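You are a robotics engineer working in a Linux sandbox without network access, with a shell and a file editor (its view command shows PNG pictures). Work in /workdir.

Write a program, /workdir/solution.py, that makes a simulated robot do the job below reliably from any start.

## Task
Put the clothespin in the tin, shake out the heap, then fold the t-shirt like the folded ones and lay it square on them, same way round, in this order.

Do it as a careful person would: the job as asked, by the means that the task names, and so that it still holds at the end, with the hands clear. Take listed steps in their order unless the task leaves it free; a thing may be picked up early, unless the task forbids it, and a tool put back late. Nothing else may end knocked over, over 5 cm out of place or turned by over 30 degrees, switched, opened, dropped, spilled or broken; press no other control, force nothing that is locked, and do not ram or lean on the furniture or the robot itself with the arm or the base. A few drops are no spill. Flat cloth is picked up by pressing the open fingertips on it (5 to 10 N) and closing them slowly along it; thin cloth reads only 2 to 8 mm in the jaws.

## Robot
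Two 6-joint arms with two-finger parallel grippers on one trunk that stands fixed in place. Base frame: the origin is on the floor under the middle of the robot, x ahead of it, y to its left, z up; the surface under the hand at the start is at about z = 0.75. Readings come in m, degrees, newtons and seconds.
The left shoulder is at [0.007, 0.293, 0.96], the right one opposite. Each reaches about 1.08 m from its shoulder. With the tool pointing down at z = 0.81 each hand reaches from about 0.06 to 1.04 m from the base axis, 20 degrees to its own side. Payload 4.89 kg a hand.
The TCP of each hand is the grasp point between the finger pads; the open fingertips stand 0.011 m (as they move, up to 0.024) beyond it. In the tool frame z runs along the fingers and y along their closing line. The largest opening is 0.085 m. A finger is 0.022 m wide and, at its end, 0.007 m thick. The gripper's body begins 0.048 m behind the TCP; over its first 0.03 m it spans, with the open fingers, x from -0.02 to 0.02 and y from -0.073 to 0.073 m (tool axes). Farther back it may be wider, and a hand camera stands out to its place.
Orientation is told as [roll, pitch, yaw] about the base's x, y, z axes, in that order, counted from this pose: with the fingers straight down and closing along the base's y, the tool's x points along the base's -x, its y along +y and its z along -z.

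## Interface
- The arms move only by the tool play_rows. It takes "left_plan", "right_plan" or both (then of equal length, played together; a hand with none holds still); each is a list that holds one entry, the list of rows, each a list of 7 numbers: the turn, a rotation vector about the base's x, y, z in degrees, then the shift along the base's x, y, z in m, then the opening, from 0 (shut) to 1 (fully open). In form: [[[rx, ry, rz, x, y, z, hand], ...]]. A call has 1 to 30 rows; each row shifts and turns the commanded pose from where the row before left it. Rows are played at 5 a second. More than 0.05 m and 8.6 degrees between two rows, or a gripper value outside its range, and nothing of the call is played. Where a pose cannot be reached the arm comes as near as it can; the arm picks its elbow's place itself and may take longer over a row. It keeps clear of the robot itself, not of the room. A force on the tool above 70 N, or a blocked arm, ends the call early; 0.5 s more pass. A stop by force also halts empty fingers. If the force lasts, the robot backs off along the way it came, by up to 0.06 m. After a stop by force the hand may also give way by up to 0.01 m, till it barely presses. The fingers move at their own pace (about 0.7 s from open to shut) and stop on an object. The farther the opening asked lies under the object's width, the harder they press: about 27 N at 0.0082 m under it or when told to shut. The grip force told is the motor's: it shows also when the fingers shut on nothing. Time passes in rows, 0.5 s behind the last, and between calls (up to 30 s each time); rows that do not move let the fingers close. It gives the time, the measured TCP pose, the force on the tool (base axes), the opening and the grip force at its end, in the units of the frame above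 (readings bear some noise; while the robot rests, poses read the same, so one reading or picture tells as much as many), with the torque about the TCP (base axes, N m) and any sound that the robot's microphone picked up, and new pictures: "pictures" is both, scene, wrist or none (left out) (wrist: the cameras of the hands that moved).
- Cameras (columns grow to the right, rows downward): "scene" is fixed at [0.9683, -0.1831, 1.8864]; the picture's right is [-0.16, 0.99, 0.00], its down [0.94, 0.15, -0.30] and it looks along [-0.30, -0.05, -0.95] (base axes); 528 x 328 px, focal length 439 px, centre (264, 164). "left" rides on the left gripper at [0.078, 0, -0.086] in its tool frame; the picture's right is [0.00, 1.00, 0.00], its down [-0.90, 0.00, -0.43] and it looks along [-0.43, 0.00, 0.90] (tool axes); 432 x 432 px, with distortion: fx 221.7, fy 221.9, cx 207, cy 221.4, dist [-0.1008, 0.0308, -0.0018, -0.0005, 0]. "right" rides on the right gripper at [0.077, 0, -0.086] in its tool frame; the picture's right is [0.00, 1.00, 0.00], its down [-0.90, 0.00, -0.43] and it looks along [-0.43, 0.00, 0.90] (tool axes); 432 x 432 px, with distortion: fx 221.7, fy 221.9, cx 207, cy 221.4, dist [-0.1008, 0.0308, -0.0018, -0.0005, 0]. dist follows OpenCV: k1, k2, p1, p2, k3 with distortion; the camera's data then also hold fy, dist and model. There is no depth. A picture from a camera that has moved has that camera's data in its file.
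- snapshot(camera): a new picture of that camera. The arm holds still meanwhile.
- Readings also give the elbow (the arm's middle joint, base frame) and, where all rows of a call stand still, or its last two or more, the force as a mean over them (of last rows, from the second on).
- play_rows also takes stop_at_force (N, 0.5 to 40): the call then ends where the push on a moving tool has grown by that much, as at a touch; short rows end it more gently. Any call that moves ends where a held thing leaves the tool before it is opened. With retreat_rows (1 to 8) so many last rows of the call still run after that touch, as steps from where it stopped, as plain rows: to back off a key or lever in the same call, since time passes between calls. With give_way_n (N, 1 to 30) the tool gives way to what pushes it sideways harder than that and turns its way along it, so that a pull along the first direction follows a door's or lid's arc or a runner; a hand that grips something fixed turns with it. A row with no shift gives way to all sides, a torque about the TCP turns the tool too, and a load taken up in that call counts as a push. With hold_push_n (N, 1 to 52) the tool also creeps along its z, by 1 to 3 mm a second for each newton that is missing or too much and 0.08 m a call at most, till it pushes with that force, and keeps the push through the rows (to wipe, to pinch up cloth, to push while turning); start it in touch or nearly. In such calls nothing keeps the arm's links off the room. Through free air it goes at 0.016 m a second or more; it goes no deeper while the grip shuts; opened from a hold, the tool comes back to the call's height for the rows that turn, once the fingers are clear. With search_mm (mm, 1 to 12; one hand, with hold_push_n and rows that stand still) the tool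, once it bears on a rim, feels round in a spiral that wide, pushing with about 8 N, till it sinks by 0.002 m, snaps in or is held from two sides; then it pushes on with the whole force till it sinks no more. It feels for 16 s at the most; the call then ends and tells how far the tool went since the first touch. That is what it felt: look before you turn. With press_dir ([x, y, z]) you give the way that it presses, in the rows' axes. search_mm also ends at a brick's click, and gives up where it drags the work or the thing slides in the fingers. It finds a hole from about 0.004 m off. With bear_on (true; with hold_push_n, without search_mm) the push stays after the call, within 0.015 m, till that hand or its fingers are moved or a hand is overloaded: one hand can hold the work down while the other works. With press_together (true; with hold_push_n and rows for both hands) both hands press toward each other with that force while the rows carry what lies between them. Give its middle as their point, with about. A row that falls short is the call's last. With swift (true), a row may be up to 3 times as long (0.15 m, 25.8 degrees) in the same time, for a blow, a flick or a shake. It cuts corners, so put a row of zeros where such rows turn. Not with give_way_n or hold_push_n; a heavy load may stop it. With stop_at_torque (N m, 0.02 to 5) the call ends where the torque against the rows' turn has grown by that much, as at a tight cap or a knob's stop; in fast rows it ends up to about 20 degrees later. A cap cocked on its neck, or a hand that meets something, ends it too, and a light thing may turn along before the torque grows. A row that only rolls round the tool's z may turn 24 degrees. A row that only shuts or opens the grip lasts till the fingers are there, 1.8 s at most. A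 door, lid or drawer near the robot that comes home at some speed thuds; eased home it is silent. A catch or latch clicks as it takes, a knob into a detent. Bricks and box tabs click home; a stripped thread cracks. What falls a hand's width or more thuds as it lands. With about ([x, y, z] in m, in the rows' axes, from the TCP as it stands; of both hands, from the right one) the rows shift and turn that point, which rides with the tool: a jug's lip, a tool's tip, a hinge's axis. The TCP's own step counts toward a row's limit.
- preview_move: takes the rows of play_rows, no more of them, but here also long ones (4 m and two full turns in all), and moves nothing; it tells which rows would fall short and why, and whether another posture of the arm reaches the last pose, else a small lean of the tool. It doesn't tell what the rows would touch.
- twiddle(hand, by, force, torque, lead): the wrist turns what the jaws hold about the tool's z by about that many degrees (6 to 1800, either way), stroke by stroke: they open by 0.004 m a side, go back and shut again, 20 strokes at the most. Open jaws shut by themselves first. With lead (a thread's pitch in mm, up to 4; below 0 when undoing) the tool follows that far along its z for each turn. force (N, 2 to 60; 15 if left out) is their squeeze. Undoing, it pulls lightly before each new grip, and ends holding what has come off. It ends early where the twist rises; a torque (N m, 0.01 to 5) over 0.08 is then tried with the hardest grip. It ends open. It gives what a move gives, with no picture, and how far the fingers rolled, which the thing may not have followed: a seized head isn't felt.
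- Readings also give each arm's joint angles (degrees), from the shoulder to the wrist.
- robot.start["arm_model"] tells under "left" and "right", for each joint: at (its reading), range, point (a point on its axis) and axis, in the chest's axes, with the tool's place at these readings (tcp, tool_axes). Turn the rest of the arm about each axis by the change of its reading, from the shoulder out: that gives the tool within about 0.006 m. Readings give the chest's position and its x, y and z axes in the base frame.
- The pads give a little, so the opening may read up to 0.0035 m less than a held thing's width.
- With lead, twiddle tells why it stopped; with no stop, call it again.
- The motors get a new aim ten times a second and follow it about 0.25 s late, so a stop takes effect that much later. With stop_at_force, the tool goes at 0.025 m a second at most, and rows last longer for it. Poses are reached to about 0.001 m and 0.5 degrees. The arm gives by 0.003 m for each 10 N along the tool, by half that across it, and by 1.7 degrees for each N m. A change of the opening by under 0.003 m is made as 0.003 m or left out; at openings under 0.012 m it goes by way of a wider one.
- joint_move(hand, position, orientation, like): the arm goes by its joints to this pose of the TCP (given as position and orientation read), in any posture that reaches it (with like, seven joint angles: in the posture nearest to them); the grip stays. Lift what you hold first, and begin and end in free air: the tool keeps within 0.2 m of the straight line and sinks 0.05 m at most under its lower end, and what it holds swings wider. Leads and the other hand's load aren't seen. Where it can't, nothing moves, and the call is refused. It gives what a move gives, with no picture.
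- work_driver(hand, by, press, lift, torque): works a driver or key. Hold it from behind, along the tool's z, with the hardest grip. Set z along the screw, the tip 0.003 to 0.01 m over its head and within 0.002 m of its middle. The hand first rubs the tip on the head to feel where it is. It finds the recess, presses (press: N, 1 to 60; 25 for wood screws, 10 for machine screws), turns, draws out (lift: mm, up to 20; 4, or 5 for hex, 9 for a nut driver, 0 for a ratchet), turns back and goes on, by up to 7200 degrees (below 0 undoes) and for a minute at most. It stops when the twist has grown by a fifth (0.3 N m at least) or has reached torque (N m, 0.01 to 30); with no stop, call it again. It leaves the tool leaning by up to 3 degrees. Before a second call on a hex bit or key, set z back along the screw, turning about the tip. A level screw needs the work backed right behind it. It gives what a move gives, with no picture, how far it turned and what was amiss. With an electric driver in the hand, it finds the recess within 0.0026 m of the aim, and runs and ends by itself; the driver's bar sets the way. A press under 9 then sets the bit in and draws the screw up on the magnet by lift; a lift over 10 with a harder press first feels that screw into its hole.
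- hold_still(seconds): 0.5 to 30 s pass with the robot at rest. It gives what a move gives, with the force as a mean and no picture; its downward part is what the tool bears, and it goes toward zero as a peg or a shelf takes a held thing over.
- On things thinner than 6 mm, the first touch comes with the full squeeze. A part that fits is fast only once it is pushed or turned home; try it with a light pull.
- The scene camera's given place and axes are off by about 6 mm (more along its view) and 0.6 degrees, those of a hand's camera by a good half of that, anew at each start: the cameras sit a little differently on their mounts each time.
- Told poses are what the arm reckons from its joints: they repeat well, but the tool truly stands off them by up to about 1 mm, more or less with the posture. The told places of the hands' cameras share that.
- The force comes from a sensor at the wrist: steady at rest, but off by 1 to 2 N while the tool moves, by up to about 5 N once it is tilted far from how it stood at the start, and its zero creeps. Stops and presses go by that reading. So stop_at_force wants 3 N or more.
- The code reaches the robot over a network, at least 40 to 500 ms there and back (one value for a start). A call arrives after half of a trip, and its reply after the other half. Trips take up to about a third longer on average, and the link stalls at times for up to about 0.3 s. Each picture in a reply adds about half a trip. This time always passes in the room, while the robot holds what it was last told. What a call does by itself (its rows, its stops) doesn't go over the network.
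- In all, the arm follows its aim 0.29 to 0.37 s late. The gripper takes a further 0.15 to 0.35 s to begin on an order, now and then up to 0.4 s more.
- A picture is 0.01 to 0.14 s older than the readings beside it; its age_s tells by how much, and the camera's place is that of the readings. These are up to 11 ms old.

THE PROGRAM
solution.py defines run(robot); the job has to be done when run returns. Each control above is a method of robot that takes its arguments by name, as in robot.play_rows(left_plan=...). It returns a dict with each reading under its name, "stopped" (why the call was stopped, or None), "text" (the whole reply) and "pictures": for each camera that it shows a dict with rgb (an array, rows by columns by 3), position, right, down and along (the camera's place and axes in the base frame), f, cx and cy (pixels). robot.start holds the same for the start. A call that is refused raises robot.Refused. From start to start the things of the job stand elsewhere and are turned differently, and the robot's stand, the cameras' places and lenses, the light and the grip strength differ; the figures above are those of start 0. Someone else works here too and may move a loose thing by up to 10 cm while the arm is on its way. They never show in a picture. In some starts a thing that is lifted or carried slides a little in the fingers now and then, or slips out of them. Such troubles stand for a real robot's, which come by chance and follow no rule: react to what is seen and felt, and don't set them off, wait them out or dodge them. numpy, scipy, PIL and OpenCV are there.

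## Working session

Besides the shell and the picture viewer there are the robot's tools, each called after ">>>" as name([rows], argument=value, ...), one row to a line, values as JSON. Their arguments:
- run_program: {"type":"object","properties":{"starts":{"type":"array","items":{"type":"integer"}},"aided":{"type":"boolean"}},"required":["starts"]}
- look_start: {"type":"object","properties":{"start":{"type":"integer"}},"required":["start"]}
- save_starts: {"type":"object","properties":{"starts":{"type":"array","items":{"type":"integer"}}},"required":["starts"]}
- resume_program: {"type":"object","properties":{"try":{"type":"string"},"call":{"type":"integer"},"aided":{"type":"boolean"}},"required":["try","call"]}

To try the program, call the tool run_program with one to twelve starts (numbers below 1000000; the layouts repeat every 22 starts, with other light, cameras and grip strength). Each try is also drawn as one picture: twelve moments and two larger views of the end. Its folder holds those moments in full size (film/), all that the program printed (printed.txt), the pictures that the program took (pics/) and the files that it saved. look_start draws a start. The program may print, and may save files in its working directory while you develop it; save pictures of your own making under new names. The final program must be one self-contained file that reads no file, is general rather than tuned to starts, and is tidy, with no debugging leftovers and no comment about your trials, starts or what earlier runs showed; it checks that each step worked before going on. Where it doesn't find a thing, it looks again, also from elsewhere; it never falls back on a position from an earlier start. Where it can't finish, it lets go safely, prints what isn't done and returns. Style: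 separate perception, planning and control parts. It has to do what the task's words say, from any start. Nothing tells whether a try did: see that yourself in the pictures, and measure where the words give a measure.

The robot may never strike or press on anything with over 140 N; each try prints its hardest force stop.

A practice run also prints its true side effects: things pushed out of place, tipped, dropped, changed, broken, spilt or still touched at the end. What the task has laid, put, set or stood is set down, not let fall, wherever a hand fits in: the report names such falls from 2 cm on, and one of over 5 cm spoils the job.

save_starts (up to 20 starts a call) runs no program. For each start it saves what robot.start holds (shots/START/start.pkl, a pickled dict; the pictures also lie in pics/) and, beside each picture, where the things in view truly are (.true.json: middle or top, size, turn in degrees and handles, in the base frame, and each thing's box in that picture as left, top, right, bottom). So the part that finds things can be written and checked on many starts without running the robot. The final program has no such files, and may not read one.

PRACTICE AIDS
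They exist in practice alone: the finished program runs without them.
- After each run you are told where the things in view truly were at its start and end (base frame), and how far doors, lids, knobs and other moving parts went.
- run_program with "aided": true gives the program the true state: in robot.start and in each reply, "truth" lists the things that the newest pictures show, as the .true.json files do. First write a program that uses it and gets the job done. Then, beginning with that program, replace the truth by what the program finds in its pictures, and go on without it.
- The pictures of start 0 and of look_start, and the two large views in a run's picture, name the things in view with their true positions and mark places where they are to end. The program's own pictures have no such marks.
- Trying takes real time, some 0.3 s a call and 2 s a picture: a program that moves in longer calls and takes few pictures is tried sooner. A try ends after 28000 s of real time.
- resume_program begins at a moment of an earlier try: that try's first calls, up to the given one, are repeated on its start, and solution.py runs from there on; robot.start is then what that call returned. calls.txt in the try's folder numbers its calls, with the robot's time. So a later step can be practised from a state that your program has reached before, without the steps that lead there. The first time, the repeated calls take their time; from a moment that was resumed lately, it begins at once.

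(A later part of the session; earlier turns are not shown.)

```bash
cd /workdir; wc -l work/sol.py; sed -n 1,420p work/sol.py
```

```text
1671 work/sol.py
"""Put the clothespin in the tin, shake out the heap, fold the t-shirt and lay it on the pile.

Perception lays the hand cameras' pictures out on the table and measures things there.
Planning turns those measures into routes of the fingertips that both arms can follow.
Control plays the routes and checks the grips. The job, at the end, ties the three together.
Lengths are in metres, angles in degrees, all in the base frame.
"""
import functools
import heapq
import itertools
import re
from collections import namedtuple

import cv2
import numpy as np
from scipy.interpolate import RegularGridInterpolator
from scipy.spatial.transform import Rotation

TABLE = 0.75
OPEN = 0.085
GRAIN = 0.003    # the spacing of the points that stand for the shirt
SIDE = {"left": 1, "right": -1}
OTHER = {"left": "right", "right": "left"}


class Trouble(Exception):
    """A step did not work out."""


def wrap(angle, period=360):
    return (angle + period / 2) % period - period / 2


def toward(angle):
    return np.array([np.cos(np.radians(angle)), np.sin(np.radians(angle))])


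def heading(vector):
    vector = np.asarray(vector)
    return np.degrees(np.arctan2(vector[..., 1], vector[..., 0]))


def distance(a, b):
    return np.linalg.norm(np.asarray(a) - b, axis=-1)


class Axes(namedtuple("Axes", "origin angle")):
    """A frame on the table: s runs along the angle and v to the left of it."""

    def at(self, s, v=0.0):
        return self.origin + s * toward(self.angle) + v * toward(self.angle + 90)

    def local(self, points):
        offset = np.asarray(points) - self.origin
        return offset @ toward(self.angle), offset @ toward(self.angle + 90)


class Box(namedtuple("Box", "centre angle length width")):
    """A rectangle on the table whose length runs along the angle."""

    @property
    def axes(self):
        return Axes(self.centre, self.angle)

    def corners(self):
        return np.array([self.axes.at(s * self.length / 2, v * self.width / 2)
                         for s, v in ((1, 1), (1, -1), (-1, -1), (-1, 1))])

    def points(self):
        s, v = np.meshgrid(*(np.arange(-size / 2, size / 2, GRAIN)
                             for size in (self.length, self.width)))
        return self.axes.at(s.reshape(-1, 1), v.reshape(-1, 1))

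    def beyond(self, points):
        """How far each of the points lies outside the rectangle."""
        s, v = self.axes.local(points)
        return np.maximum(abs(s) - self.length / 2, abs(v) - self.width / 2)


def bounding_box(points):
    centre, (a, b), angle = cv2.minAreaRect(points.astype(np.float32))
    return Box(np.array(centre), angle if a > b else angle + 90, max(a, b), min(a, b))


# ---------------------------------------------------------------------------------- perception

class View:
    """A picture as log brightness, redness and blueness relative to the table."""

    OPEN_FINGERS = [(0, 310), (50, 300), (105, 245), (135, 245), (140, 290), (115, 350),
                    (125, 360), (285, 360), (297, 350), (272, 290), (275, 245), (305, 245),
                    (365, 300), (432, 315), (432, 432), (0, 432)]
    ANY_FINGERS = [(0, 310), (105, 238), (305, 238), (432, 315), (432, 432), (0, 432)]

    def __init__(self, picture, opening=None):
        """The opening is that of the fingers in a hand camera's picture."""
        self.picture = picture
        logs = np.log(cv2.GaussianBlur(picture["rgb"].astype(np.float32), (0, 0), 0.8) + 4)
        red, green, blue = np.moveaxis(logs, 2, 0)
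        tones = np.dstack([logs.mean(2), red - green, blue - green])
        self.clear = np.ones(red.shape, np.uint8)
        if opening is not None:
            fingers = self.OPEN_FINGERS if opening > OPEN - 0.004 else self.ANY_FINGERS
            cv2.fillPoly(self.clear, [np.array(fingers)], 0)
        pale = ((self.clear > 0) & (abs(tones[..., 1] - 0.1) < 0.16)
                & (abs(tones[..., 2] + 0.19) < 0.19))
        pale = tones[pale if pale.sum() > 100 else self.clear > 0]
        bright = pale[pale[:, 0] > np.percentile(pale[:, 0], 90) - 0.25]
        self.tones = tones - np.median(bright, 0)

    def middle(self):
        """The spot on the table that the camera looks at."""
        position, along = np.array(self.picture["position"]), np.array(self.picture["along"])
        return position[:2] + along[:2] * (position[2] - TABLE) / max(-along[2], 0.7)

    def pixels(self, points):
        camera = self.picture
        offset = points - np.asarray(camera["position"])
        depth = np.maximum(offset @ np.asarray(camera["along"]), 1e-3)
        x = offset @ np.asarray(camera["right"]) / depth
        y = offset @ np.asarray(camera["down"]) / depth
        k1, k2, p1, p2, k3 = camera.get("dist", np.zeros(5))
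        r2 = np.minimum(x * x + y * y, 4)
        scale = 1 + r2 * (k1 + r2 * (k2 + r2 * k3))
        x, y = (x * scale + 2 * p1 * x * y + p2 * (r2 + 2 * x * x),
                y * scale + 2 * p2 * x * y + p1 * (r2 + 2 * y * y))
        return ((camera["cx"] + camera["f"] * x).astype(np.float32),
                (camera["cy"] + camera.get("fy", camera["f"]) * y).astype(np.float32))


class Chart:
    """A view laid out on a level square of the given half size, at a height over the table."""

    def __init__(self, view, centre, half, height=0.002, step=0.002):
        self.step = step
        ticks = np.arange(-half, half, step)
        self.xy = np.stack(np.meshgrid(centre[0] + ticks, centre[1] + ticks, indexing="ij"), -1)
        level = np.full(self.xy.shape[:2], TABLE + height)
        columns, rows = view.pixels(np.dstack([self.xy, level]))
        self.seen = cv2.remap(view.clear, columns, rows, cv2.INTER_NEAREST) > 0
        tones = cv2.remap(view.tones, columns, rows, cv2.INTER_LINEAR,
                          borderMode=cv2.BORDER_REPLICATE)
        self.light, self.red, self.blue = np.moveaxis(tones, 2, 0)

    def disc(self, size):
        return cv2.getStructuringElement(cv2.MORPH_ELLIPSE, (int(size / self.step) | 1,) * 2)

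    def morph(self, mask, operation, size):
        return cv2.morphologyEx(mask.astype(np.uint8), operation, self.disc(size)) > 0

    def depth_in(self, mask):
        """How far inside the mask each spot lies."""
        return cv2.distanceTransform(mask.astype(np.uint8), cv2.DIST_L2, 5) * self.step

    def against_surroundings(self, tone, size=0.06):
        coarse = np.clip(128 + 100 * tone, 0, 255).astype(np.uint8)
        return tone - (cv2.medianBlur(coarse, int(size / self.step) | 1) - 127.5) / 100

    def table(self):
        return self.seen & (self.light > -0.9) & (np.hypot(self.red, self.blue) < 0.13)

    def shirt(self):
        return self.seen & (self.blue - self.red > 0.33) & (self.red < -0.15) & (self.blue > -0.06)

    def pile(self):
        return (self.seen & (self.red + self.blue > 0.17) & (self.red > 0.05) & (self.red < 0.42)
                & (self.blue > -0.02) & (self.light > -1.1))

    def tin(self):
        return self.seen & (self.red > 0.33) & (self.red + self.blue > 0.42)

    def vacant(self):
        """Bare table, or the shirt: no thing lies there, not even a thin or a pale one."""
        tone = cv2.GaussianBlur(self.light + 2 * self.red, (0, 0), 0.002 / self.step)
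        thin = cv2.morphologyEx(tone, cv2.MORPH_BLACKHAT, self.disc(0.014)) > 0.08
        cloth = sum(self.blobs(self.shirt(), 0.005), np.zeros(thin.shape)) > 0
        shadow = self.morph(cloth, cv2.MORPH_DILATE, 0.04) & (self.blue > -0.25)
        return self.table() & (self.red + self.blue < 0.1) & ~thin | cloth | shadow

    def blobs(self, mask, least_area):
        """The mask's connected parts with their holes filled, the largest first."""
        contours, _ = cv2.findContours(mask.astype(np.uint8), cv2.RETR_EXTERNAL,
                                       cv2.CHAIN_APPROX_SIMPLE)
        for contour in sorted(contours, key=cv2.contourArea, reverse=True):
            if cv2.contourArea(contour) * self.step ** 2 >= least_area:
                yield cv2.drawContours(np.zeros(mask.shape, np.uint8), [contour], 0, 1, -1) > 0

    def whole(self, blob):
        return self.seen[self.morph(blob, cv2.MORPH_DILATE, 0.012)].all()

    def on_table(self, blob, share):
        ring = (self.morph(blob, cv2.MORPH_DILATE, 0.05) & self.seen & ~self.tin()
                & ~self.morph(blob, cv2.MORPH_DILATE, 0.02))
        return ring.any() and self.table()[ring].mean() > share


def glimpses(view, colour, least_area):
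    """The middles of the largest patches of a colour on the table, even of half hidden ones."""
    chart = Chart(view, view.middle(), 0.75, 0.02, 0.004)
    blobs = itertools.islice(chart.blobs(colour(chart), least_area), 3)
    return [chart.xy[blob].mean(0) for blob in blobs if chart.on_table(blob, 0.25)]


def find_peg(view, near, half):
    """The clothespin is warmer than the table; by the tin, only its lack of blue tells it."""
    chart = Chart(view, near, half, 0.01)
    tin = sum(chart.blobs(chart.tin(), 0.004), np.zeros(chart.seen.shape))
    by_tin, at_tin = (chart.morph(tin, cv2.MORPH_DILATE, size) for size in (0.1, 0.03))
    warm = chart.against_surroundings(chart.red - chart.blue) > 0.085
    yellow = cv2.GaussianBlur(chart.against_surroundings(chart.blue), (0, 0), 1) < -0.05
    wood = chart.seen & np.where(by_tin, yellow & ~chart.tin(), warm)
    for blob in chart.blobs(chart.morph(wood, cv2.MORPH_CLOSE, 0.008), 0.0005):
        box = bounding_box(chart.xy[blob])
        red, blue, light = (tone[blob].mean() for tone in (chart.red, chart.blue, chart.light))
        touches = at_tin[blob].any()
        if touches:
            wooden = box.length > 0.052 and 0 < red < 0.21 and blue < -0.095 and light > -1.2
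        else:
            wooden = box.length > 0.06 and 0 < red < 0.125 and blue < -0.04 and light > -0.85
        if (wooden and blue > -0.22 and box.length < 0.11 and 0.011 < box.width < 0.04
                and chart.whole(blob) and chart.on_table(blob, 0.25 if touches else 0.55)):
            axis = np.linalg.eigh(np.cov(chart.xy[blob].T))[1][:, 1]
            return box._replace(angle=heading(axis))
    return None


def find_tin(view, near, half):
    chart = Chart(view, near, half, 0.03)
    for blob in chart.blobs(chart.morph(chart.tin(), cv2.MORPH_CLOSE, 0.008), 0.006):
        box = bounding_box(chart.xy[blob])
        if (0.1 < box.length < 0.17 and 0.07 < box.width < 0.13 and chart.whole(blob)
                and chart.on_table(blob, 0.3)):
            return box
    return None


def shows_tin_at(view, tin):
    """Whether the part of the tin that the fingers leave in view lies where it is expected."""
    chart = Chart(view, tin.centre, 0.14, 0.03)
    expected = chart.xy[chart.seen & (tin.beyond(chart.xy) < 0)]
    return any(distance(chart.xy[blob].mean(0), expected.mean(0)) < 0.01
               for blob in chart.blobs(chart.tin(), 0.002) if len(expected))


def shows_peg_in(view, tin):
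    chart = Chart(view, tin.centre, 0.08, 0.018, 0.001)
    inside = chart.seen & (tin.beyond(chart.xy) < -0.012)
    wood = inside & (chart.red < 0.3) & (chart.blue < 0.02) & (chart.light > -1.1)
    return wood.sum() * chart.step ** 2 > 0.0004


def shows_peg_on_rim(view, tin):
    peg = find_peg(view, tin.centre, 0.16)
    return peg is not None and tin.beyond(peg.centre) < 0 < tin.beyond(peg.corners()).max() - 0.005


def find_pile(view, near, half, height=0.035):
    """The top folded shirt with its rounded rim; the box's angle points to its collar."""
    chart, rim = Chart(view, near, half, height), 0.008
    for blob in chart.blobs(chart.morph(chart.pile(), cv2.MORPH_OPEN, 0.012), 0.022):
        box = bounding_box(chart.xy[blob])
        if box.length < 0.3 and chart.whole(blob) and chart.on_table(blob, 0.3):
            box = fit_box(chart.xy[blob], box.angle)
            s, v = box.axes.local(chart.xy)
            seams = np.maximum(-chart.against_surroundings(chart.light, 0.02), 0)
            seams[~blob] = 0.1
            middle = (abs(v) < 0.25 * box.width) & (abs(s) < box.length / 2 - 0.006)
            ahead, behind = (seams[middle & (way * s > 0.2 * box.length)].mean() for way in (1, -1))
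            return Box(box.centre, wrap(box.angle + (0 if ahead > behind else 180)),
                       box.length + 2 * rim, box.width + 2 * rim)
    return None


def find_shirt(view, near, half, height=0.002):
    """The points that the shirt covers, or None unless all of it is in view."""
    chart = Chart(view, near, half, height, GRAIN)
    for blob in chart.blobs(chart.shirt(), 0.02):
        hue, light = np.median((chart.red + chart.blue)[blob]), np.median(chart.light[blob])
        teal, pale = hue < -0.27, hue > -0.1 and light > -0.25
        if not (teal or pale) and chart.whole(blob) and chart.on_table(blob, 0.15):
            return chart.xy[blob]
    return None


def edges_across(s, v, stations):
    """The least and the greatest v of the points at each station of s."""
    cuts = [v[abs(s - station) < 0.005] for station in stations]
    return np.array([(cut.min(), cut.max()) if len(cut) else (np.nan, np.nan) for cut in cuts]).T


def fit_box(points, angle, part=(0.1, 0.9)):
    """The box whose long sides follow the outline over the given part of its length."""
    axes = Axes(points.mean(0), angle)
    for _ in range(2):
        s, v = axes.local(points)
        stations = s.min() + np.ptp(s) * np.linspace(*part, 16)
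        low, high = edges_across(s, v, stations)
        middle = (low + high) / 2
        slope = np.nanmedian((middle[8:] - middle[:8]) / (stations[8:] - stations[:8]))
        axes = Axes(axes.at(0, np.nanmedian(middle - slope * stations)),
                    axes.angle + np.degrees(np.arctan(slope)))
    width = np.nanmedian(high - low)
    s, v = axes.local(points)
    low, high = edges_across(v, s, width * np.linspace(-0.42, 0.42, 15))
    start, end = np.nanpercentile(low, 25), np.nanpercentile(high, 75)
    return Box(axes.at((start + end) / 2), axes.angle, end - start, width)


def outermost(points, angle):
    reach = points @ toward(angle)
    return points[reach > reach.max() - 0.002].mean(0)


def corner_heading(points, corner):
    return heading(corner - points[distance(points, corner) < 0.035].mean(0))


def far_ends(points):
    """The two points of the outline that lie farthest apart."""
    hull = cv2.convexHull(points.astype(np.float32))[:, 0]
    spans = distance(hull[:, None], hull)
    return hull[list(np.unravel_index(spans.argmax(), spans.shape))].astype(float)


def third_end(points, ends):
    """The point of the outline that lies farthest from the line through the two ends."""
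    return points[abs(Axes(ends[0], heading(ends[1] - ends[0])).local(points)[1]).argmax()]


def area(points):
    return len(points) * GRAIN ** 2


def find_hem(points):
    """Axes in the middle of the hem and its corners, if a whole hem ends the outline."""
    depth, best = 0.09, (0.88, None)
    for angle in range(0, 360, 2):
        s, v = Axes(np.zeros(2), angle).local(points)
        band = v[s < np.percentile(s, 0.5) + depth]
        width = np.ptp(np.percentile(band, [0.5, 99.5]))
        fill = area(band) / (depth * width)
        if 0.29 < width < 0.36 and fill > best[0] and area(points) > 0.07:
            best = (fill, angle)
    angle = best[1]
    if angle is None:
        return None
    band = points[points @ toward(angle) < (points @ toward(angle)).min() + depth]
    left, right = (outermost(band, angle + side * 135) for side in (1, -1))
    return Axes((left + right) / 2, angle), left, right


def lies_flat(points, body, fullness):
    """Whether the outline is that of a whole shirt: wide, long and full, with even sleeves."""
    s, v = body.axes.local(points)
    top, sleeves = v[s > body.length / 2 - 0.04], np.array([v[s > 0].max(), -v[s > 0].min()])
    return (body.width > 0.3 and 1.23 < body.length / body.width < 1.45 and abs(top.mean()) < 0.035
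            and sleeves.min() > 0.56 * body.width and np.ptp(sleeves) < 0.15 * body.width
            and area(points) > fullness * body.length * body.width)


def find_print(view, points):
    """The middle of the print on the shirt's chest, or None if that does not show."""
    chart = Chart(view, points.mean(0), 0.3, 0.02, GRAIN)
    cloth = next(chart.blobs(chart.shirt(), 0.012), np.zeros_like(chart.seen))
    red = chart.xy[chart.morph(cloth, cv2.MORPH_ERODE, 0.02) & (chart.red > 0.1)]
    return np.median(red, 0) if area(red) > 0.001 else None


def fit_packet(points, chest, expected):
    """The folded shirt's box, pointing to the collar: away from the print, about as expected."""
    box = bounding_box(points)
    collar = heading(box.centre - chest + 0.015 * toward(expected))
    return fit_box(points, box.angle + 90 * round((collar - box.angle) / 90))


def untidiness(points, packet, pile):
    """The packet's worst flaw in size, fullness or what sticks out; a neat one has 1 at most."""
    return max(abs(packet.length - pile.length) / 0.024, abs(packet.width - pile.width) / 0.024,
               (1 - area(points) / packet.length / packet.width) / 0.08,
               np.percentile(packet.beyond(points), 99.9) / 0.014)


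def misfit(packet, pile):
    """How far the packet's edges lie from the pile's at the most."""
    return np.abs(pile.axes.local(pile.centre + packet.corners() - pile.corners())).max()


def shows_edge(view, grip):
    """Whether the cloth still lies where the grip expects it: under it, and not beyond."""
    chart = Chart(view, grip.point, 0.09, grip.thickness)
    s, v = Axes(grip.point, grip.heading).local(chart.xy)
    line = chart.seen & (abs(v) < 0.004)
    under = ~chart.table()[line & (abs(s) < 0.008)]
    beyond = chart.shirt()[line & (abs(s - grip.depth - 0.022) < 0.016)]
    return under.sum() >= 0.3 * len(under) and beyond.sum() <= 0.85 * len(beyond)


class Floorplan:
    """The room that a fingertip has at each spot, and how much the spot is in the shirt's way."""

    def __init__(self, views, centre):
        free, nearest = False, np.inf
        for view in views:
            chart = Chart(view, centre, 0.6, 0.0)
            camera = view.picture["position"]
            far = np.hypot(distance(chart.xy, camera[:2]), camera[2] - TABLE)
            closer = chart.morph(chart.seen, cv2.MORPH_ERODE, 0.02) & (far < nearest)
            free, nearest = np.where(closer, chart.vacant(), free), np.where(closer, far, nearest)
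        bare = next(chart.blobs(chart.morph(free, cv2.MORPH_OPEN, 0.02), 0.1), None)
        if bare is None:
            raise Trouble("no free table is to be seen")
        table = cv2.fillConvexPoly(np.zeros(bare.shape, np.uint8),
                                   cv2.convexHull(np.argwhere(bare)[:, ::-1].astype(np.int32)), 1)
        inland = chart.depth_in(table) - chart.depth_in(table == 0)
        things = chart.blobs((inland > 0.015) & ~free & np.isfinite(nearest), 0.00008)
        room = chart.depth_in(sum(things, np.zeros(bare.shape)) == 0)
        self.room = RegularGridInterpolator((chart.xy[:, 0, 0], chart.xy[0, :, 1]),
                                            np.minimum(room, inland + 0.012),
                                            bounds_error=False, fill_value=0.0)
        self.xy, self.step = chart.xy[::4, ::4], 4 * chart.step
```

```bash
cd /workdir; sed -n 420,900p work/sol.py
```

```text
        self.xy, self.step = chart.xy[::4, ::4], 4 * chart.step
        self.crowding = sum(weight * np.clip(1 - gap[::4, ::4] / 0.035, 0, 1) ** 2
                            for weight, gap in ((1, inland), (2, room)))

    def overlap(self, outline, angle):
        """For each spot, the crowded area under the outline (s, v) laid there at this angle."""
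        corners = np.array([Axes(np.zeros(2), angle).at(s, v) for s, v in outline]) / self.step
        half = int(abs(corners).max()) + 1
        stamp = cv2.fillPoly(np.zeros((2 * half + 1,) * 2, np.float32),
                             [np.round(corners[:, ::-1] + half).astype(np.int32)], 1)
        free = cv2.filter2D(1 - self.crowding, -1, stamp, borderType=cv2.BORDER_CONSTANT)
        return (stamp.sum() - free) * self.step ** 2


# ------------------------------------------------------------------------------------ planning
# A pose is an array: the point between the fingertips (x, y, z), the hand's yaw, the lean of
# the fingers as a level vector (two numbers), and the opening.

YAW, LEAN, GAP = 3, slice(4, 6), 6
DOWN = Rotation.from_matrix(np.diag([-1.0, 1.0, -1.0]))
CAMERA = np.array([0.078, 0, -0.086])
CLEAR = 0.15


def pose(xy, height, yaw=0.0, lean=(0, 0), gap=OPEN):
    return np.array([xy[0], xy[1], TABLE + height, yaw, lean[0], lean[1], gap], float)


def moved(start, shift=(0, 0), up=0.0, gap=None):
    result = start + [shift[0], shift[1], up, 0, 0, 0, 0]
    if gap is not None:
        result[..., GAP] = gap
    return result


def raised(start, gap=None):
    return moved(start, up=max(0, TABLE + CLEAR - start[2]), gap=gap)


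def tip_lead(gap):
    """How far the fingertips stand beyond the TCP; they swing forward as they shut."""
    link = 0.05715
    return 0.024 - link + np.sqrt(link ** 2 - (gap / 2 - 0.0055) ** 2)


def tool_frames(poses):
    """The TCP positions and the rotations of an array of poses."""
    zero = np.zeros(len(poses))
    tilt = Rotation.from_rotvec(np.c_[poses[:, 5], -poses[:, 4], zero], degrees=True)
    turns = tilt * Rotation.from_rotvec(np.c_[zero, zero, poses[:, YAW]], degrees=True) * DOWN
    return poses[:, :3] - turns.apply([0, 0, 1]) * tip_lead(poses[:, GAP:]), turns


def arm_base(hand):
    return np.array([0.06, 0.42 * SIDE[hand]])


class Postures:
    """How an arm stands at each of an array of poses."""

    UPPER, FORE, OFFSET, WRIST, HAND = 0.425, 0.3922, 0.134, 0.0997, 0.2423

    def __init__(self, hand, poses):
        side, up = SIDE[hand], np.array([0, 0, 1.0])
        tcp, turns = tool_frames(poses)
        x, y, z = np.moveaxis(turns.as_matrix(), 2, 0)
        base = np.append(arm_base(hand), 0.96)
        wrist = tcp - self.HAND * z
        radius = np.maximum(distance(wrist[:, :2], base[:2]), self.OFFSET)
        swing = np.radians(heading(wrist - base)) + side * np.arcsin(self.OFFSET / radius)
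        ahead = np.c_[np.cos(swing), np.sin(swing), np.zeros(len(poses))]
        inward = side * np.cross(ahead, up)
        link = side * np.cross(inward, z)
        link /= np.linalg.norm(link, axis=1, keepdims=True)
        knuckle = wrist - self.WRIST * link
        out, rise = ((knuckle - base) * ahead).sum(1), knuckle[:, 2] - base[2]
        stretch = np.hypot(out, rise)
        cosine = (stretch ** 2 + self.UPPER ** 2 - self.FORE ** 2) / (2 * stretch * self.UPPER)
        shoulder = np.arctan2(out, rise) - np.arccos(np.clip(cosine, -1, 1))
        elbow = base + self.UPPER * (np.sin(shoulder)[:, None] * ahead
                                     + np.cos(shoulder)[:, None] * up)
        self.roll = np.degrees(np.arctan2((np.cross(link, x) * z).sum(1), -(link * x).sum(1)))
        self.yaw = np.degrees(swing) + self.roll
        aside, camera = self.OFFSET * inward, tcp + 0.075 * x - 0.095 * z
        base = base + 0 * tcp
        self.limbs = [(base - 0.12 * up, base, 0.07, 3), (base, base + aside, 0.065, 3),
                      (base + aside, base + aside, 0.07, 1),
                      (0.7 * base + 0.3 * elbow + aside, elbow + aside, 0.1, 6),
                      (elbow, knuckle - aside, 0.05, 8),
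                      (knuckle - aside, knuckle, 0.05, 3), (knuckle, wrist, 0.05, 3),
                      (wrist, tcp - 0.07 * z, 0.045, 5), (camera, camera, 0.03, 1),
                      (tcp - 0.04 * (z + y), tcp - 0.04 * (z - y), 0.025, 2)]
        lowest = np.minimum(knuckle[:, 2] - 0.07, camera[:, 2] - 0.038)
        lowest = np.minimum(lowest, tcp[:, 2] - 0.04 * (z[:, 2] + abs(y[:, 2])) - 0.025)
        rearmost = np.minimum(tcp[:, 0] - 0.04 * z[:, 0] - 0.05 * abs(y[:, 0]), wrist[:, 0] + 0.06)
        front = np.where(tcp[:, 2] < TABLE + 0.055, 0.18, 0.16)    # the trunk's foot juts out
        self.at_trunk = (rearmost < front) & (abs(tcp[:, 1]) < 0.3)
        self.fits = ((stretch > 0.185) & (stretch < 0.81) & (shoulder > np.radians(-25))
                     & (distance(tcp[:, :2], base[:, :2]) > 0.24) & (abs(self.roll) < 168)
                     & (lowest > TABLE) & ~self.at_trunk)

    def balls(self):
        centres = [a + (b - a) * t for a, b, _, n in self.limbs for t in np.linspace(0, 1, n)]
        return np.stack(centres, 1), np.array([r for _, _, r, n in self.limbs for _ in range(n)])


def unwound(hand, goal):
    """The same pose, with its yaw counted within the turn that the wrist has there."""
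    about = Postures(hand, goal[None]).yaw[0]
    return np.r_[goal[:YAW], about + wrap(goal[YAW] - about), goal[YAW + 1:]]


def clearances(one, other):
    """The room between two arms at each of the postures that they go through together."""
    (a, radii_a), (b, radii_b) = one.balls, other.balls
    return (distance(a[:, :, None], b[:, None]) - radii_a[:, None] - radii_b).min((1, 2))


def eased(hand, poses):
    """The poses, leant outward or inward as little as brings them in reach; None if none does."""
    poses = np.array(poses, float)
    postures = Postures(hand, poses)
    short = ~postures.fits
    if short.any():
        outward = poses[short, :2] - arm_base(hand)
        radius = np.linalg.norm(outward, axis=1, keepdims=True)
        utmost = outward / radius * np.where(radius > 0.55, 72, -45)
        utmost[postures.at_trunk[short]] = (-40, 0)
        shares = np.linspace(0, 1, 37)[:, None, None]
        trials = np.repeat(poses[None, short], len(shares), 0)
        trials[..., LEAN] += shares * (utmost - trials[..., LEAN])
        fits = Postures(hand, trials.reshape(-1, 7)).fits.reshape(len(shares), -1)
        if not fits.any(0).all():
            return None
        poses[short] = trials[fits.argmax(0), np.arange(short.sum())]
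    return poses if (abs(np.diff(Postures(hand, poses).roll)) < 180).all() else None


def nudged(hand, poses):
    """The poses eased into reach, or as they are if that cannot be done."""
    within = eased(hand, poses)
    return np.array(poses) if within is None else within


def straight(start, end, count):
    return start + (end - start) * np.linspace(0, 1, count + 1)[1:, None]


def rest_pose(hand, clear_of=None):
    """A place to wait, out of the way of work at the given spot."""
    y = 0.4 if clear_of is None else np.clip(SIDE[hand] * clear_of[1] + 0.55, 0.3, 0.9)
    return pose((0.52, SIDE[hand] * y), 0.3)


def plan_leg(now, goals):
    """Routes up, across and down to the goals, or None if the arms would be in each other's way."""
    routes = {}
    for hand, end in goals.items():
        start = now[hand]
        near = distance(start[:2], end[:2]) < 0.04
        first, last = (start, end) if near else (raised(start), raised(end))
        routes[hand] = eased(hand, np.vstack([start, first, straight(first, last, 16), end]))
        if routes[hand] is None:
            return None
    room = clearances(*(Postures(hand, routes.get(hand, now[hand][None])) for hand in SIDE))
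    if room.min() < min(0.01, room[0] - 0.004, room[-1] - 0.004):
        return None
    return {hand: route[1:] for hand, route in routes.items()}


def plan_travel(now, goals):
    """Yields ways to the goals as lists of legs; a hand steps aside first where that is needed."""
    def stations(hand):
        aside = [rest_pose(hand, (0, SIDE[hand] * y)) for y in (-0.15, 0.25)]
        drawn = moved(raised(now[hand]), (0, 0.25 * SIDE[hand]))
        return [goals[hand], drawn, moved(drawn, up=0.15), *aside]

    queue = [(now, [])]
    for start, legs in queue:
        last = plan_leg(start, goals)
        if last:
            yield legs + [last]
        for hand in SIDE if len(legs) < 3 else ():
            if not legs or hand not in legs[-1]:
                for station in stations(hand):
                    leg = plan_leg(start, {hand: station})
                    if leg:
                        queue.append(({**start, hand: leg[hand][-1]}, legs + [leg]))


def thinned(start, routes):
    """The routes without the poses that a swift row can skip."""
    last, keep = dict(start), []
    count = len(next(iter(routes.values())))
    for index in range(count):
        ahead = [abs(route[min(index + 1, count - 1)] - last[hand])
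                 for hand, route in routes.items()]
        needed = index in (0, count - 2, count - 1) or any(
            np.linalg.norm(change[:3]) > 0.1 or np.linalg.norm(change[3:6]) > 20
            for change in ahead)
        if needed and any(abs(routes[hand][index] - last[hand]).max() > 1e-3 for hand in routes):
            keep.append(index)
            last = {hand: route[index] for hand, route in routes.items()}
    return {hand: route[keep or [-1]] for hand, route in routes.items()}


def plan_look(target, height):
    """A hand and a pose whose camera looks at the target from as nearly above as it reaches."""
    options = []
    for hand in SIDE:
        outward = toward(heading(target - arm_base(hand)))
        shifts = np.arange(-0.3, 0.45, 0.02)
        poses = np.array([pose(target - shift * outward, height, 0, outward * np.degrees(
            np.arctan2(shift, height)) - [7, 0]) for shift in shifts])
        poses[:, :3] += tool_frames(poses)[1].apply([0, 0, tip_lead(OPEN)] - CAMERA)
        cost = abs(shifts) + 0.1 * distance(target, arm_base(hand))
        options += [(c, hand, p) for c, p, fits in zip(cost, poses, Postures(hand, poses).fits)
                    if fits]
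    return min(options, key=lambda option: option[0])[1:] if options else None


def strain(hand, spots):
    """How awkward the spots are for a hand: too far, or too near a shoulder or the trunk."""
    own, other = distance(spots, arm_base(hand)), distance(spots, arm_base(OTHER[hand]))
    excesses = ((own - 0.9) / 0.1, (0.36 - own) / 0.06, (0.3 - other) / 0.06,
                (0.26 - spots[..., 0]) / 0.05)
    return sum(np.maximum(excess, 0) ** 3 for excess in excesses)


def pair_strain(axes, first, second):
    """The strain on two hands that work at the first and the second spots (s, v) together."""
    return np.minimum(*(np.max([strain(hand, axes.at(*spot)) for spot in first], 0)
                        + np.max([strain(OTHER[hand], axes.at(*spot)) for spot in second], 0)
                        for hand in SIDE))


def cheapest(floorplan, costs):
    """Yields the (cost, site) of a {angle: cost at each spot} table, the cheapest first."""
    angles, costs = list(costs), np.array(list(costs.values()))
    while np.isfinite(costs.min()):
        turn, *spot = np.unravel_index(costs.argmin(), costs.shape)
        site = Axes(floorplan.xy[tuple(spot)], angles[turn])
        yield costs.min(), site
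        costs[turn][distance(floorplan.xy, site.origin) < 0.015] = np.inf


# A spread, in (s, v) from the hem: the left half of the shirt's outline, the spots at which
# fingers come down beside that half, and weighted pairs of spots that both hands work at.
Spread = namedtuple("Spread", "outline fingers pairs")


def choose_sites(floorplan, spread, ahead=0):
    """Where to lay the hem: on free table, with room for the fingers, and easy to reach."""
    def cost(angle):
        sites = Axes(floorplan.xy, angle)
        outline = spread.outline + [(s, -v) for s, v in reversed(spread.outline)]
        rooms = [floorplan.room(sites.at(s, side * v))
                 for s, v in spread.fingers for side in (1, -1)]
        return (floorplan.overlap(outline, angle) / 0.0005 + ((angle - ahead) / 20) ** 2
                + sum((np.maximum(0.025 - room, 0) / 0.01) ** 2 for room in rooms)
                + sum(weight * pair_strain(sites, *pair) for weight, *pair in spread.pairs))

    return cheapest(floorplan, {angle: cost(angle) for angle in range(ahead - 40, ahead + 41, 5)})


# A grip: the inner finger stands at the point, which lies `depth` inside the cloth's edge; the
# outer one starts beyond the edge, in the way of the heading, or turned from it by one of turns.
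Grip = namedtuple("Grip", "point heading depth turns thickness", defaults=((0,), 0.0))
# A route: where the fingertips take the pinched cloth. Its yaws are headings of the grip, and
# `keeps` tells for each pose how much of the grip's turn is added to them. The lean that the
# hand has at the pinch falls off by the share `fade` from pose to pose.
Route = namedtuple("Route", "poses keeps fade", defaults=(1 / 6,))
Move = namedtuple("Move", "grip hover touch shut carry leave")

PINCH_LEANS = (0, 10, -10, 20, -20, 28, -28, 35, -35, 42, -42, 48, -48)


def waiting_pose(hand, move):
    """Where a hand waits while the other one makes the move."""
    return rest_pose(hand, max([move.hover, *move.carry], key=lambda p: SIDE[hand] * p[1]))


def leaving(hand, end, angle, grip):
    """The fingers open while they draw on at the angle, so that the pinch falls flat."""
    far = 0.03 if Postures(hand, moved(end, 0.03 * toward(angle), 0.035)[None]).fits[0] else 0.012
    return [moved(end, s * toward(angle), up, grip.depth + 0.003) for s, up in
            ((0.003, 0.002), (0.006, 0.003), (0.01, 0.004), (far, 0.035), (far, 0.1))]


def way_back(hand, move, index):
    """From this pose of the carry, the cloth is laid back where it was taken from."""
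    end = moved(move.shut, 0.015 * toward(move.grip.heading), 0.008)
    return nudged(hand, [*move.carry[:index][::-1], end,
                         *leaving(hand, end, move.grip.heading, move.grip)])


def pinch_options(hand, grip, route):
    """The ways in which a hand can pinch at the grip and follow the route, with their costs."""
    choices = sorted(((turn ** 2 + lean ** 2) / 25 ** 2 + 2 * (1 - slant), turn, lean, flip, slant)
                     for turn in grip.turns for lean in PINCH_LEANS for flip in (90, -90)
                     for slant in ((1, 0) if route.poses[:, LEAN].any() else (1,)))
    gap = grip.depth + 0.016
    for cost, turn, lean, flip, slant in choices:
        outward = grip.heading + turn
        height = grip.thickness + 0.011 * abs(np.sin(np.radians(lean)))
        shut = unwound(hand, pose(grip.point, height, outward + flip,
                                  lean * toward(outward + 90), 0))
        touch = moved(shut, toward(outward) * gap / 2, gap=gap)
        if not Postures(hand, np.array([touch, shut])).fits.all():
            continue
        carry = route.poses.copy()
        carry[:, YAW] += shut[YAW] - outward + turn * route.keeps
        carry[:, LEAN] *= slant
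        shares = np.maximum(1 - route.fade * np.arange(1, len(carry) + 1), 0)
        carry[:, LEAN] += np.outer(shares, shut[LEAN])
        leave = leaving(hand, carry[-1], heading(carry[-1] - carry[-2]), grip)
        poses = eased(hand, [moved(touch, up=0.08), touch, shut, *carry, *leave])
        if poses is not None:
            move = Move(grip, poses[0], touch, shut, poses[3:-len(leave)], poses[-len(leave):])
            cost += (distance(move.carry[:, LEAN], carry[:, LEAN]).max() / 50) ** 2
            yield cost, move, Postures(hand, poses)


def plan_pinches(tasks, orders=None, count=8, room=0.005):
    """Shares out one or two (grip, route) tasks; yields {hand: move}, the best first.

    The last few plans leave much more room between the arms, in case the robot asks for that.
    """
    def shared(order):
        bias = sum(0.3 * distance(task[0].point, arm_base(h)) for h, task in zip(order, tasks))
        options = [list(itertools.islice(pinch_options(hand, *task), 30))
                   for hand, task in zip(order, tasks)]
        for choice in sorted(itertools.product(*options), key=lambda c: sum(o[0] for o in c)):
            costs, moves, postures = zip(*choice)
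            between = clearances(*postures).min() if len(moves) > 1 else np.inf
            if between > room:
                yield bias + sum(costs), between, dict(zip(order, moves))

    orders = orders or itertools.permutations(SIDE, len(tasks))
    plans = heapq.merge(*map(shared, orders), key=lambda plan: plan[0])
    yield from (moves for _, _, moves in itertools.islice(plans, count))
    yield from itertools.islice((moves for _, between, moves in plans if between > room + 0.035),
                                count // 2)


def fold_route(grip, crease, landing, drift=0.0):
    """An arc that takes the grip over to its mirror image; the crease's s points to the grip.

    The arc's top is flat and low, so that the sleeves cannot swing out under the cloth. It ends
    by the drift along the crease. An edge too short to be turned over is drawn in to the crease.
    """
    out, along = crease.local(grip.point)
    radius = max(out, (out + grip.depth + 0.004) / 2)
    shares = np.linspace(0, 1, 7)[1:]
    poses = [pose(crease.at(out - 2 * radius * way, along + drift * way),
                  0.004 + (landing - 0.004) * t + min(0.75 * radius * np.sin(np.pi * t), 0.068),
                  grip.heading, 30 * t * toward(crease.angle), 0)
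             for t, way in zip(shares, (1 - np.cos(np.pi * shares)) / 2)]
    return Route(np.array(poses), 1 - 2 * shares)


def lay_route(grip, site, v, outward, profile, slack=0.0):
    """Up from the grip, then along the site through the profile's (s, height, lean)."""
    yaw = grip.heading + wrap(outward - grip.heading)
    poses = [pose(site.at(s, v), height, yaw, lean * toward(site.angle), 0)
             for s, height, lean in profile]
    poses[0][:2] = site.at(profile[0][0], v - np.sign(v) * slack / 2)
    lift = pose(grip.point, 0.06, grip.heading, gap=0)
    rise = straight(lift, poses[0], 4)[:3]
    rise[:, 2] += (poses[0][2] - lift[2]) * np.array([0.2, 0.25, 0.2])
    return Route(np.vstack([lift, rise, poses]), np.r_[1, 0.75, 0.5, 0.25, np.zeros(len(poses))])


HANG = 4    # the pose of a lay route at which the cloth hangs free

# The shirt is laid out twice. Hung from the sleeves and drawn forward, it shows its hem;
# hung from the hem and drawn back, it lies flat.
SLEEVE_SPAN = 0.38
SLEEVE_PROFILE = [(0.0, 0.43, 0), (-0.1, 0.33, 0), (-0.09, 0.26, 0), (0.07, 0.07, 0),
                  (0.22, 0.02, 0)]
HALF_OPEN = Spread([(-0.08, 0.17), (0.1, 0.17), (0.16, 0.238), (0.24, 0.238)], [(0.23, 0.235)],
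                   [(1, [(-0.1, 0.2), (0.22, 0.2)], [(-0.1, -0.2), (0.22, -0.2)])])
FLAT = Spread([(-0.015, 0.09), (-0.005, 0.165), (0.23, 0.165), (0.29, 0.225), (0.34, 0.22),
               (0.42, 0.15), (0.455, 0.07)],
              [(0.02, 0.18), (0.28, 0.238), (0.33, 0.238), (0.445, 0.075)],
              [(1, [(0.03, 0.145), (0.4, 0.145)], [(0.03, -0.145), (0.4, -0.145)]),
               (0.3, [(0.03, 0.135)], [(0.31, 0.195), (0.31, -0.01)]),
               (0.3, [(0.03, -0.135)], [(0.31, -0.195), (0.31, 0.01)]),
               (2, [(0.39, 0.07), (-0.025, 0.07)], [(0.39, -0.07), (-0.025, -0.07)])])


def hem_profile(far):
    return [(0.3, 0.46, 0), (far, 0.42, 0), (0.33, 0.31, 0), (0.19, 0.17, 5), (0.1, 0.075, 15),
            (0.03, 0.014, 25)]


def clear_of_things(grip, floorplan):
    """The grip with the turns that keep its outer finger off things, moved inward if need be."""
    for inward in np.arange(0, 0.03, 0.005):
        point = grip.point - inward * toward(grip.heading)
        fingers = [[Axes(point, grip.heading + turn).at(grip.depth + 0.022, v)
                    for v in (-0.011, 0, 0.011)] for turn in grip.turns]
        clear = floorplan.room(fingers).min(1) > 0.009
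        if clear.any():
            return grip._replace(point=point, turns=np.array(grip.turns)[clear][:7])
    return grip._replace(point=point)


def corner_grip(points, corner, floorplan):
    outward, depth = corner_heading(points, corner), 0.036
    return clear_of_things(Grip(corner - depth * toward(outward), outward, depth,
                                (0, 15, -15, 30, -30, 45, -45, 60, -60), 0.002), floorplan)


def plan_hang_by_ends(points, ends, floorplan):
    """Two ends of the cloth go up, and it is drawn out on the free part of the table."""
    grips = [corner_grip(points, end, floorplan) for end in sorted(ends, key=lambda end: -end[1])]
    slack = max(0.02, SLEEVE_SPAN - 0.04 - distance(grips[0].point, grips[1].point))
    for (_, site), count in zip(choose_sites(floorplan, HALF_OPEN), (16, 8, 4, 4, 2, 2, 2, 2)):
        tasks = [(grip, lay_route(grip, site, side * SLEEVE_SPAN / 2, site.angle + side * 90,
                                  SLEEVE_PROFILE, slack)) for grip, side in zip(grips, (1, -1))]
        yield from plan_pinches(tasks, [("left", "right")], count)


def plan_tug(points, floorplan):
    """One hand pulls an end toward the free table, so that the other hand can get at it."""
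    goal = next(choose_sites(floorplan, HALF_OPEN))[1].at(0.05)
    for end in sorted(far_ends(points), key=lambda end: distance(end, goal)):
        grip = corner_grip(points, end, floorplan)
        way = toward(heading(goal - grip.point))
        poses = [pose(grip.point + s * way, 0.02, grip.heading, gap=0) for s in (0.02, 0.14, 0.27)]
        for hand in sorted(SIDE, key=lambda hand: strain(hand, grip.point)):
            yield from plan_pinches([(grip, Route(np.array(poses), np.ones(3)))], [(hand,)], 4)


def plan_take_off(points, pile, top, floorplan):
    """One hand lifts the shirt off the pile by a corner and draws it out on the free table."""
    goal = next(choose_sites(floorplan, HALF_OPEN))[1].at(0.08)
    way = toward(heading(goal - pile.centre))
    for turn in (45, -45, 0, 135, -135, 90, -90, 180):
        grip = corner_grip(points, outermost(points, pile.angle + turn), floorplan)
        beyond = pile.beyond(grip.point)
        if not -0.005 < beyond < 0.06:
            grip = grip._replace(thickness=0.004 + top * (beyond < 0))
            stations = ((grip.point, 0.12), (grip.point, 0.42), (goal - 0.05 * way, 0.42),
                        (goal - 0.05 * way, 0.3), (goal + 0.12 * way, 0.03))
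            poses = [pose(spot, height, grip.heading, gap=0) for spot, height in stations]
            yield from plan_pinches([(grip, Route(np.array(poses), np.ones(5)))], count=3)


def flat_sites(floorplan, ahead):
    """Sites at which both hands can do the cross fold, best those where they fold the sides too."""
    def suits(site):
        strip = Box(site.at(0.215), site.angle, 0.43, 0.175)
        return any(plan_cross_fold(strip.points(), strip, 0.24, floorplan, 0.015))

    def hands(site, side):
        outline = np.array([site.at(s, side * v) for s, v in FLAT.outline])
        return len(next(plan_side_fold(outline, site, side, 0.085, floorplan), {}))

    waiting = []
    for rank, (cost, site) in zip(range(200), choose_sites(floorplan, FLAT, ahead)):
        cost += 0.1 * rank
        while waiting and waiting[0][0] <= cost:
            yield heapq.heappop(waiting)[2]
        if suits(site):
            heapq.heappush(waiting, (cost + 3 * (4 - hands(site, 1) - hands(site, -1)), rank, site))
    yield from (site for *_, site in sorted(waiting))


def plan_hang_by_hem(hem, corners, face_up, floorplan):
    """The hem goes up by its corners, and the shirt is laid flat on its face."""
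    grips = [Grip(corner + Axes(np.zeros(2), hem.angle).at(0.03, -side * 0.016), hem.angle + 180,
                  0.03, tuple(-side * turn for turn in (0, 15, 30, 45)))
             for corner, side in zip(corners, (1, -1))]
    grips = [clear_of_things(grip, floorplan) for grip in grips]
    half = distance(grips[0].point, grips[1].point) / 2
    sides = (-1, 1) if face_up else (1, -1)
    for ahead in (0, 180):
        order = [("left" if side * toward(ahead)[0] > 0 else "right") for side in sides]
```

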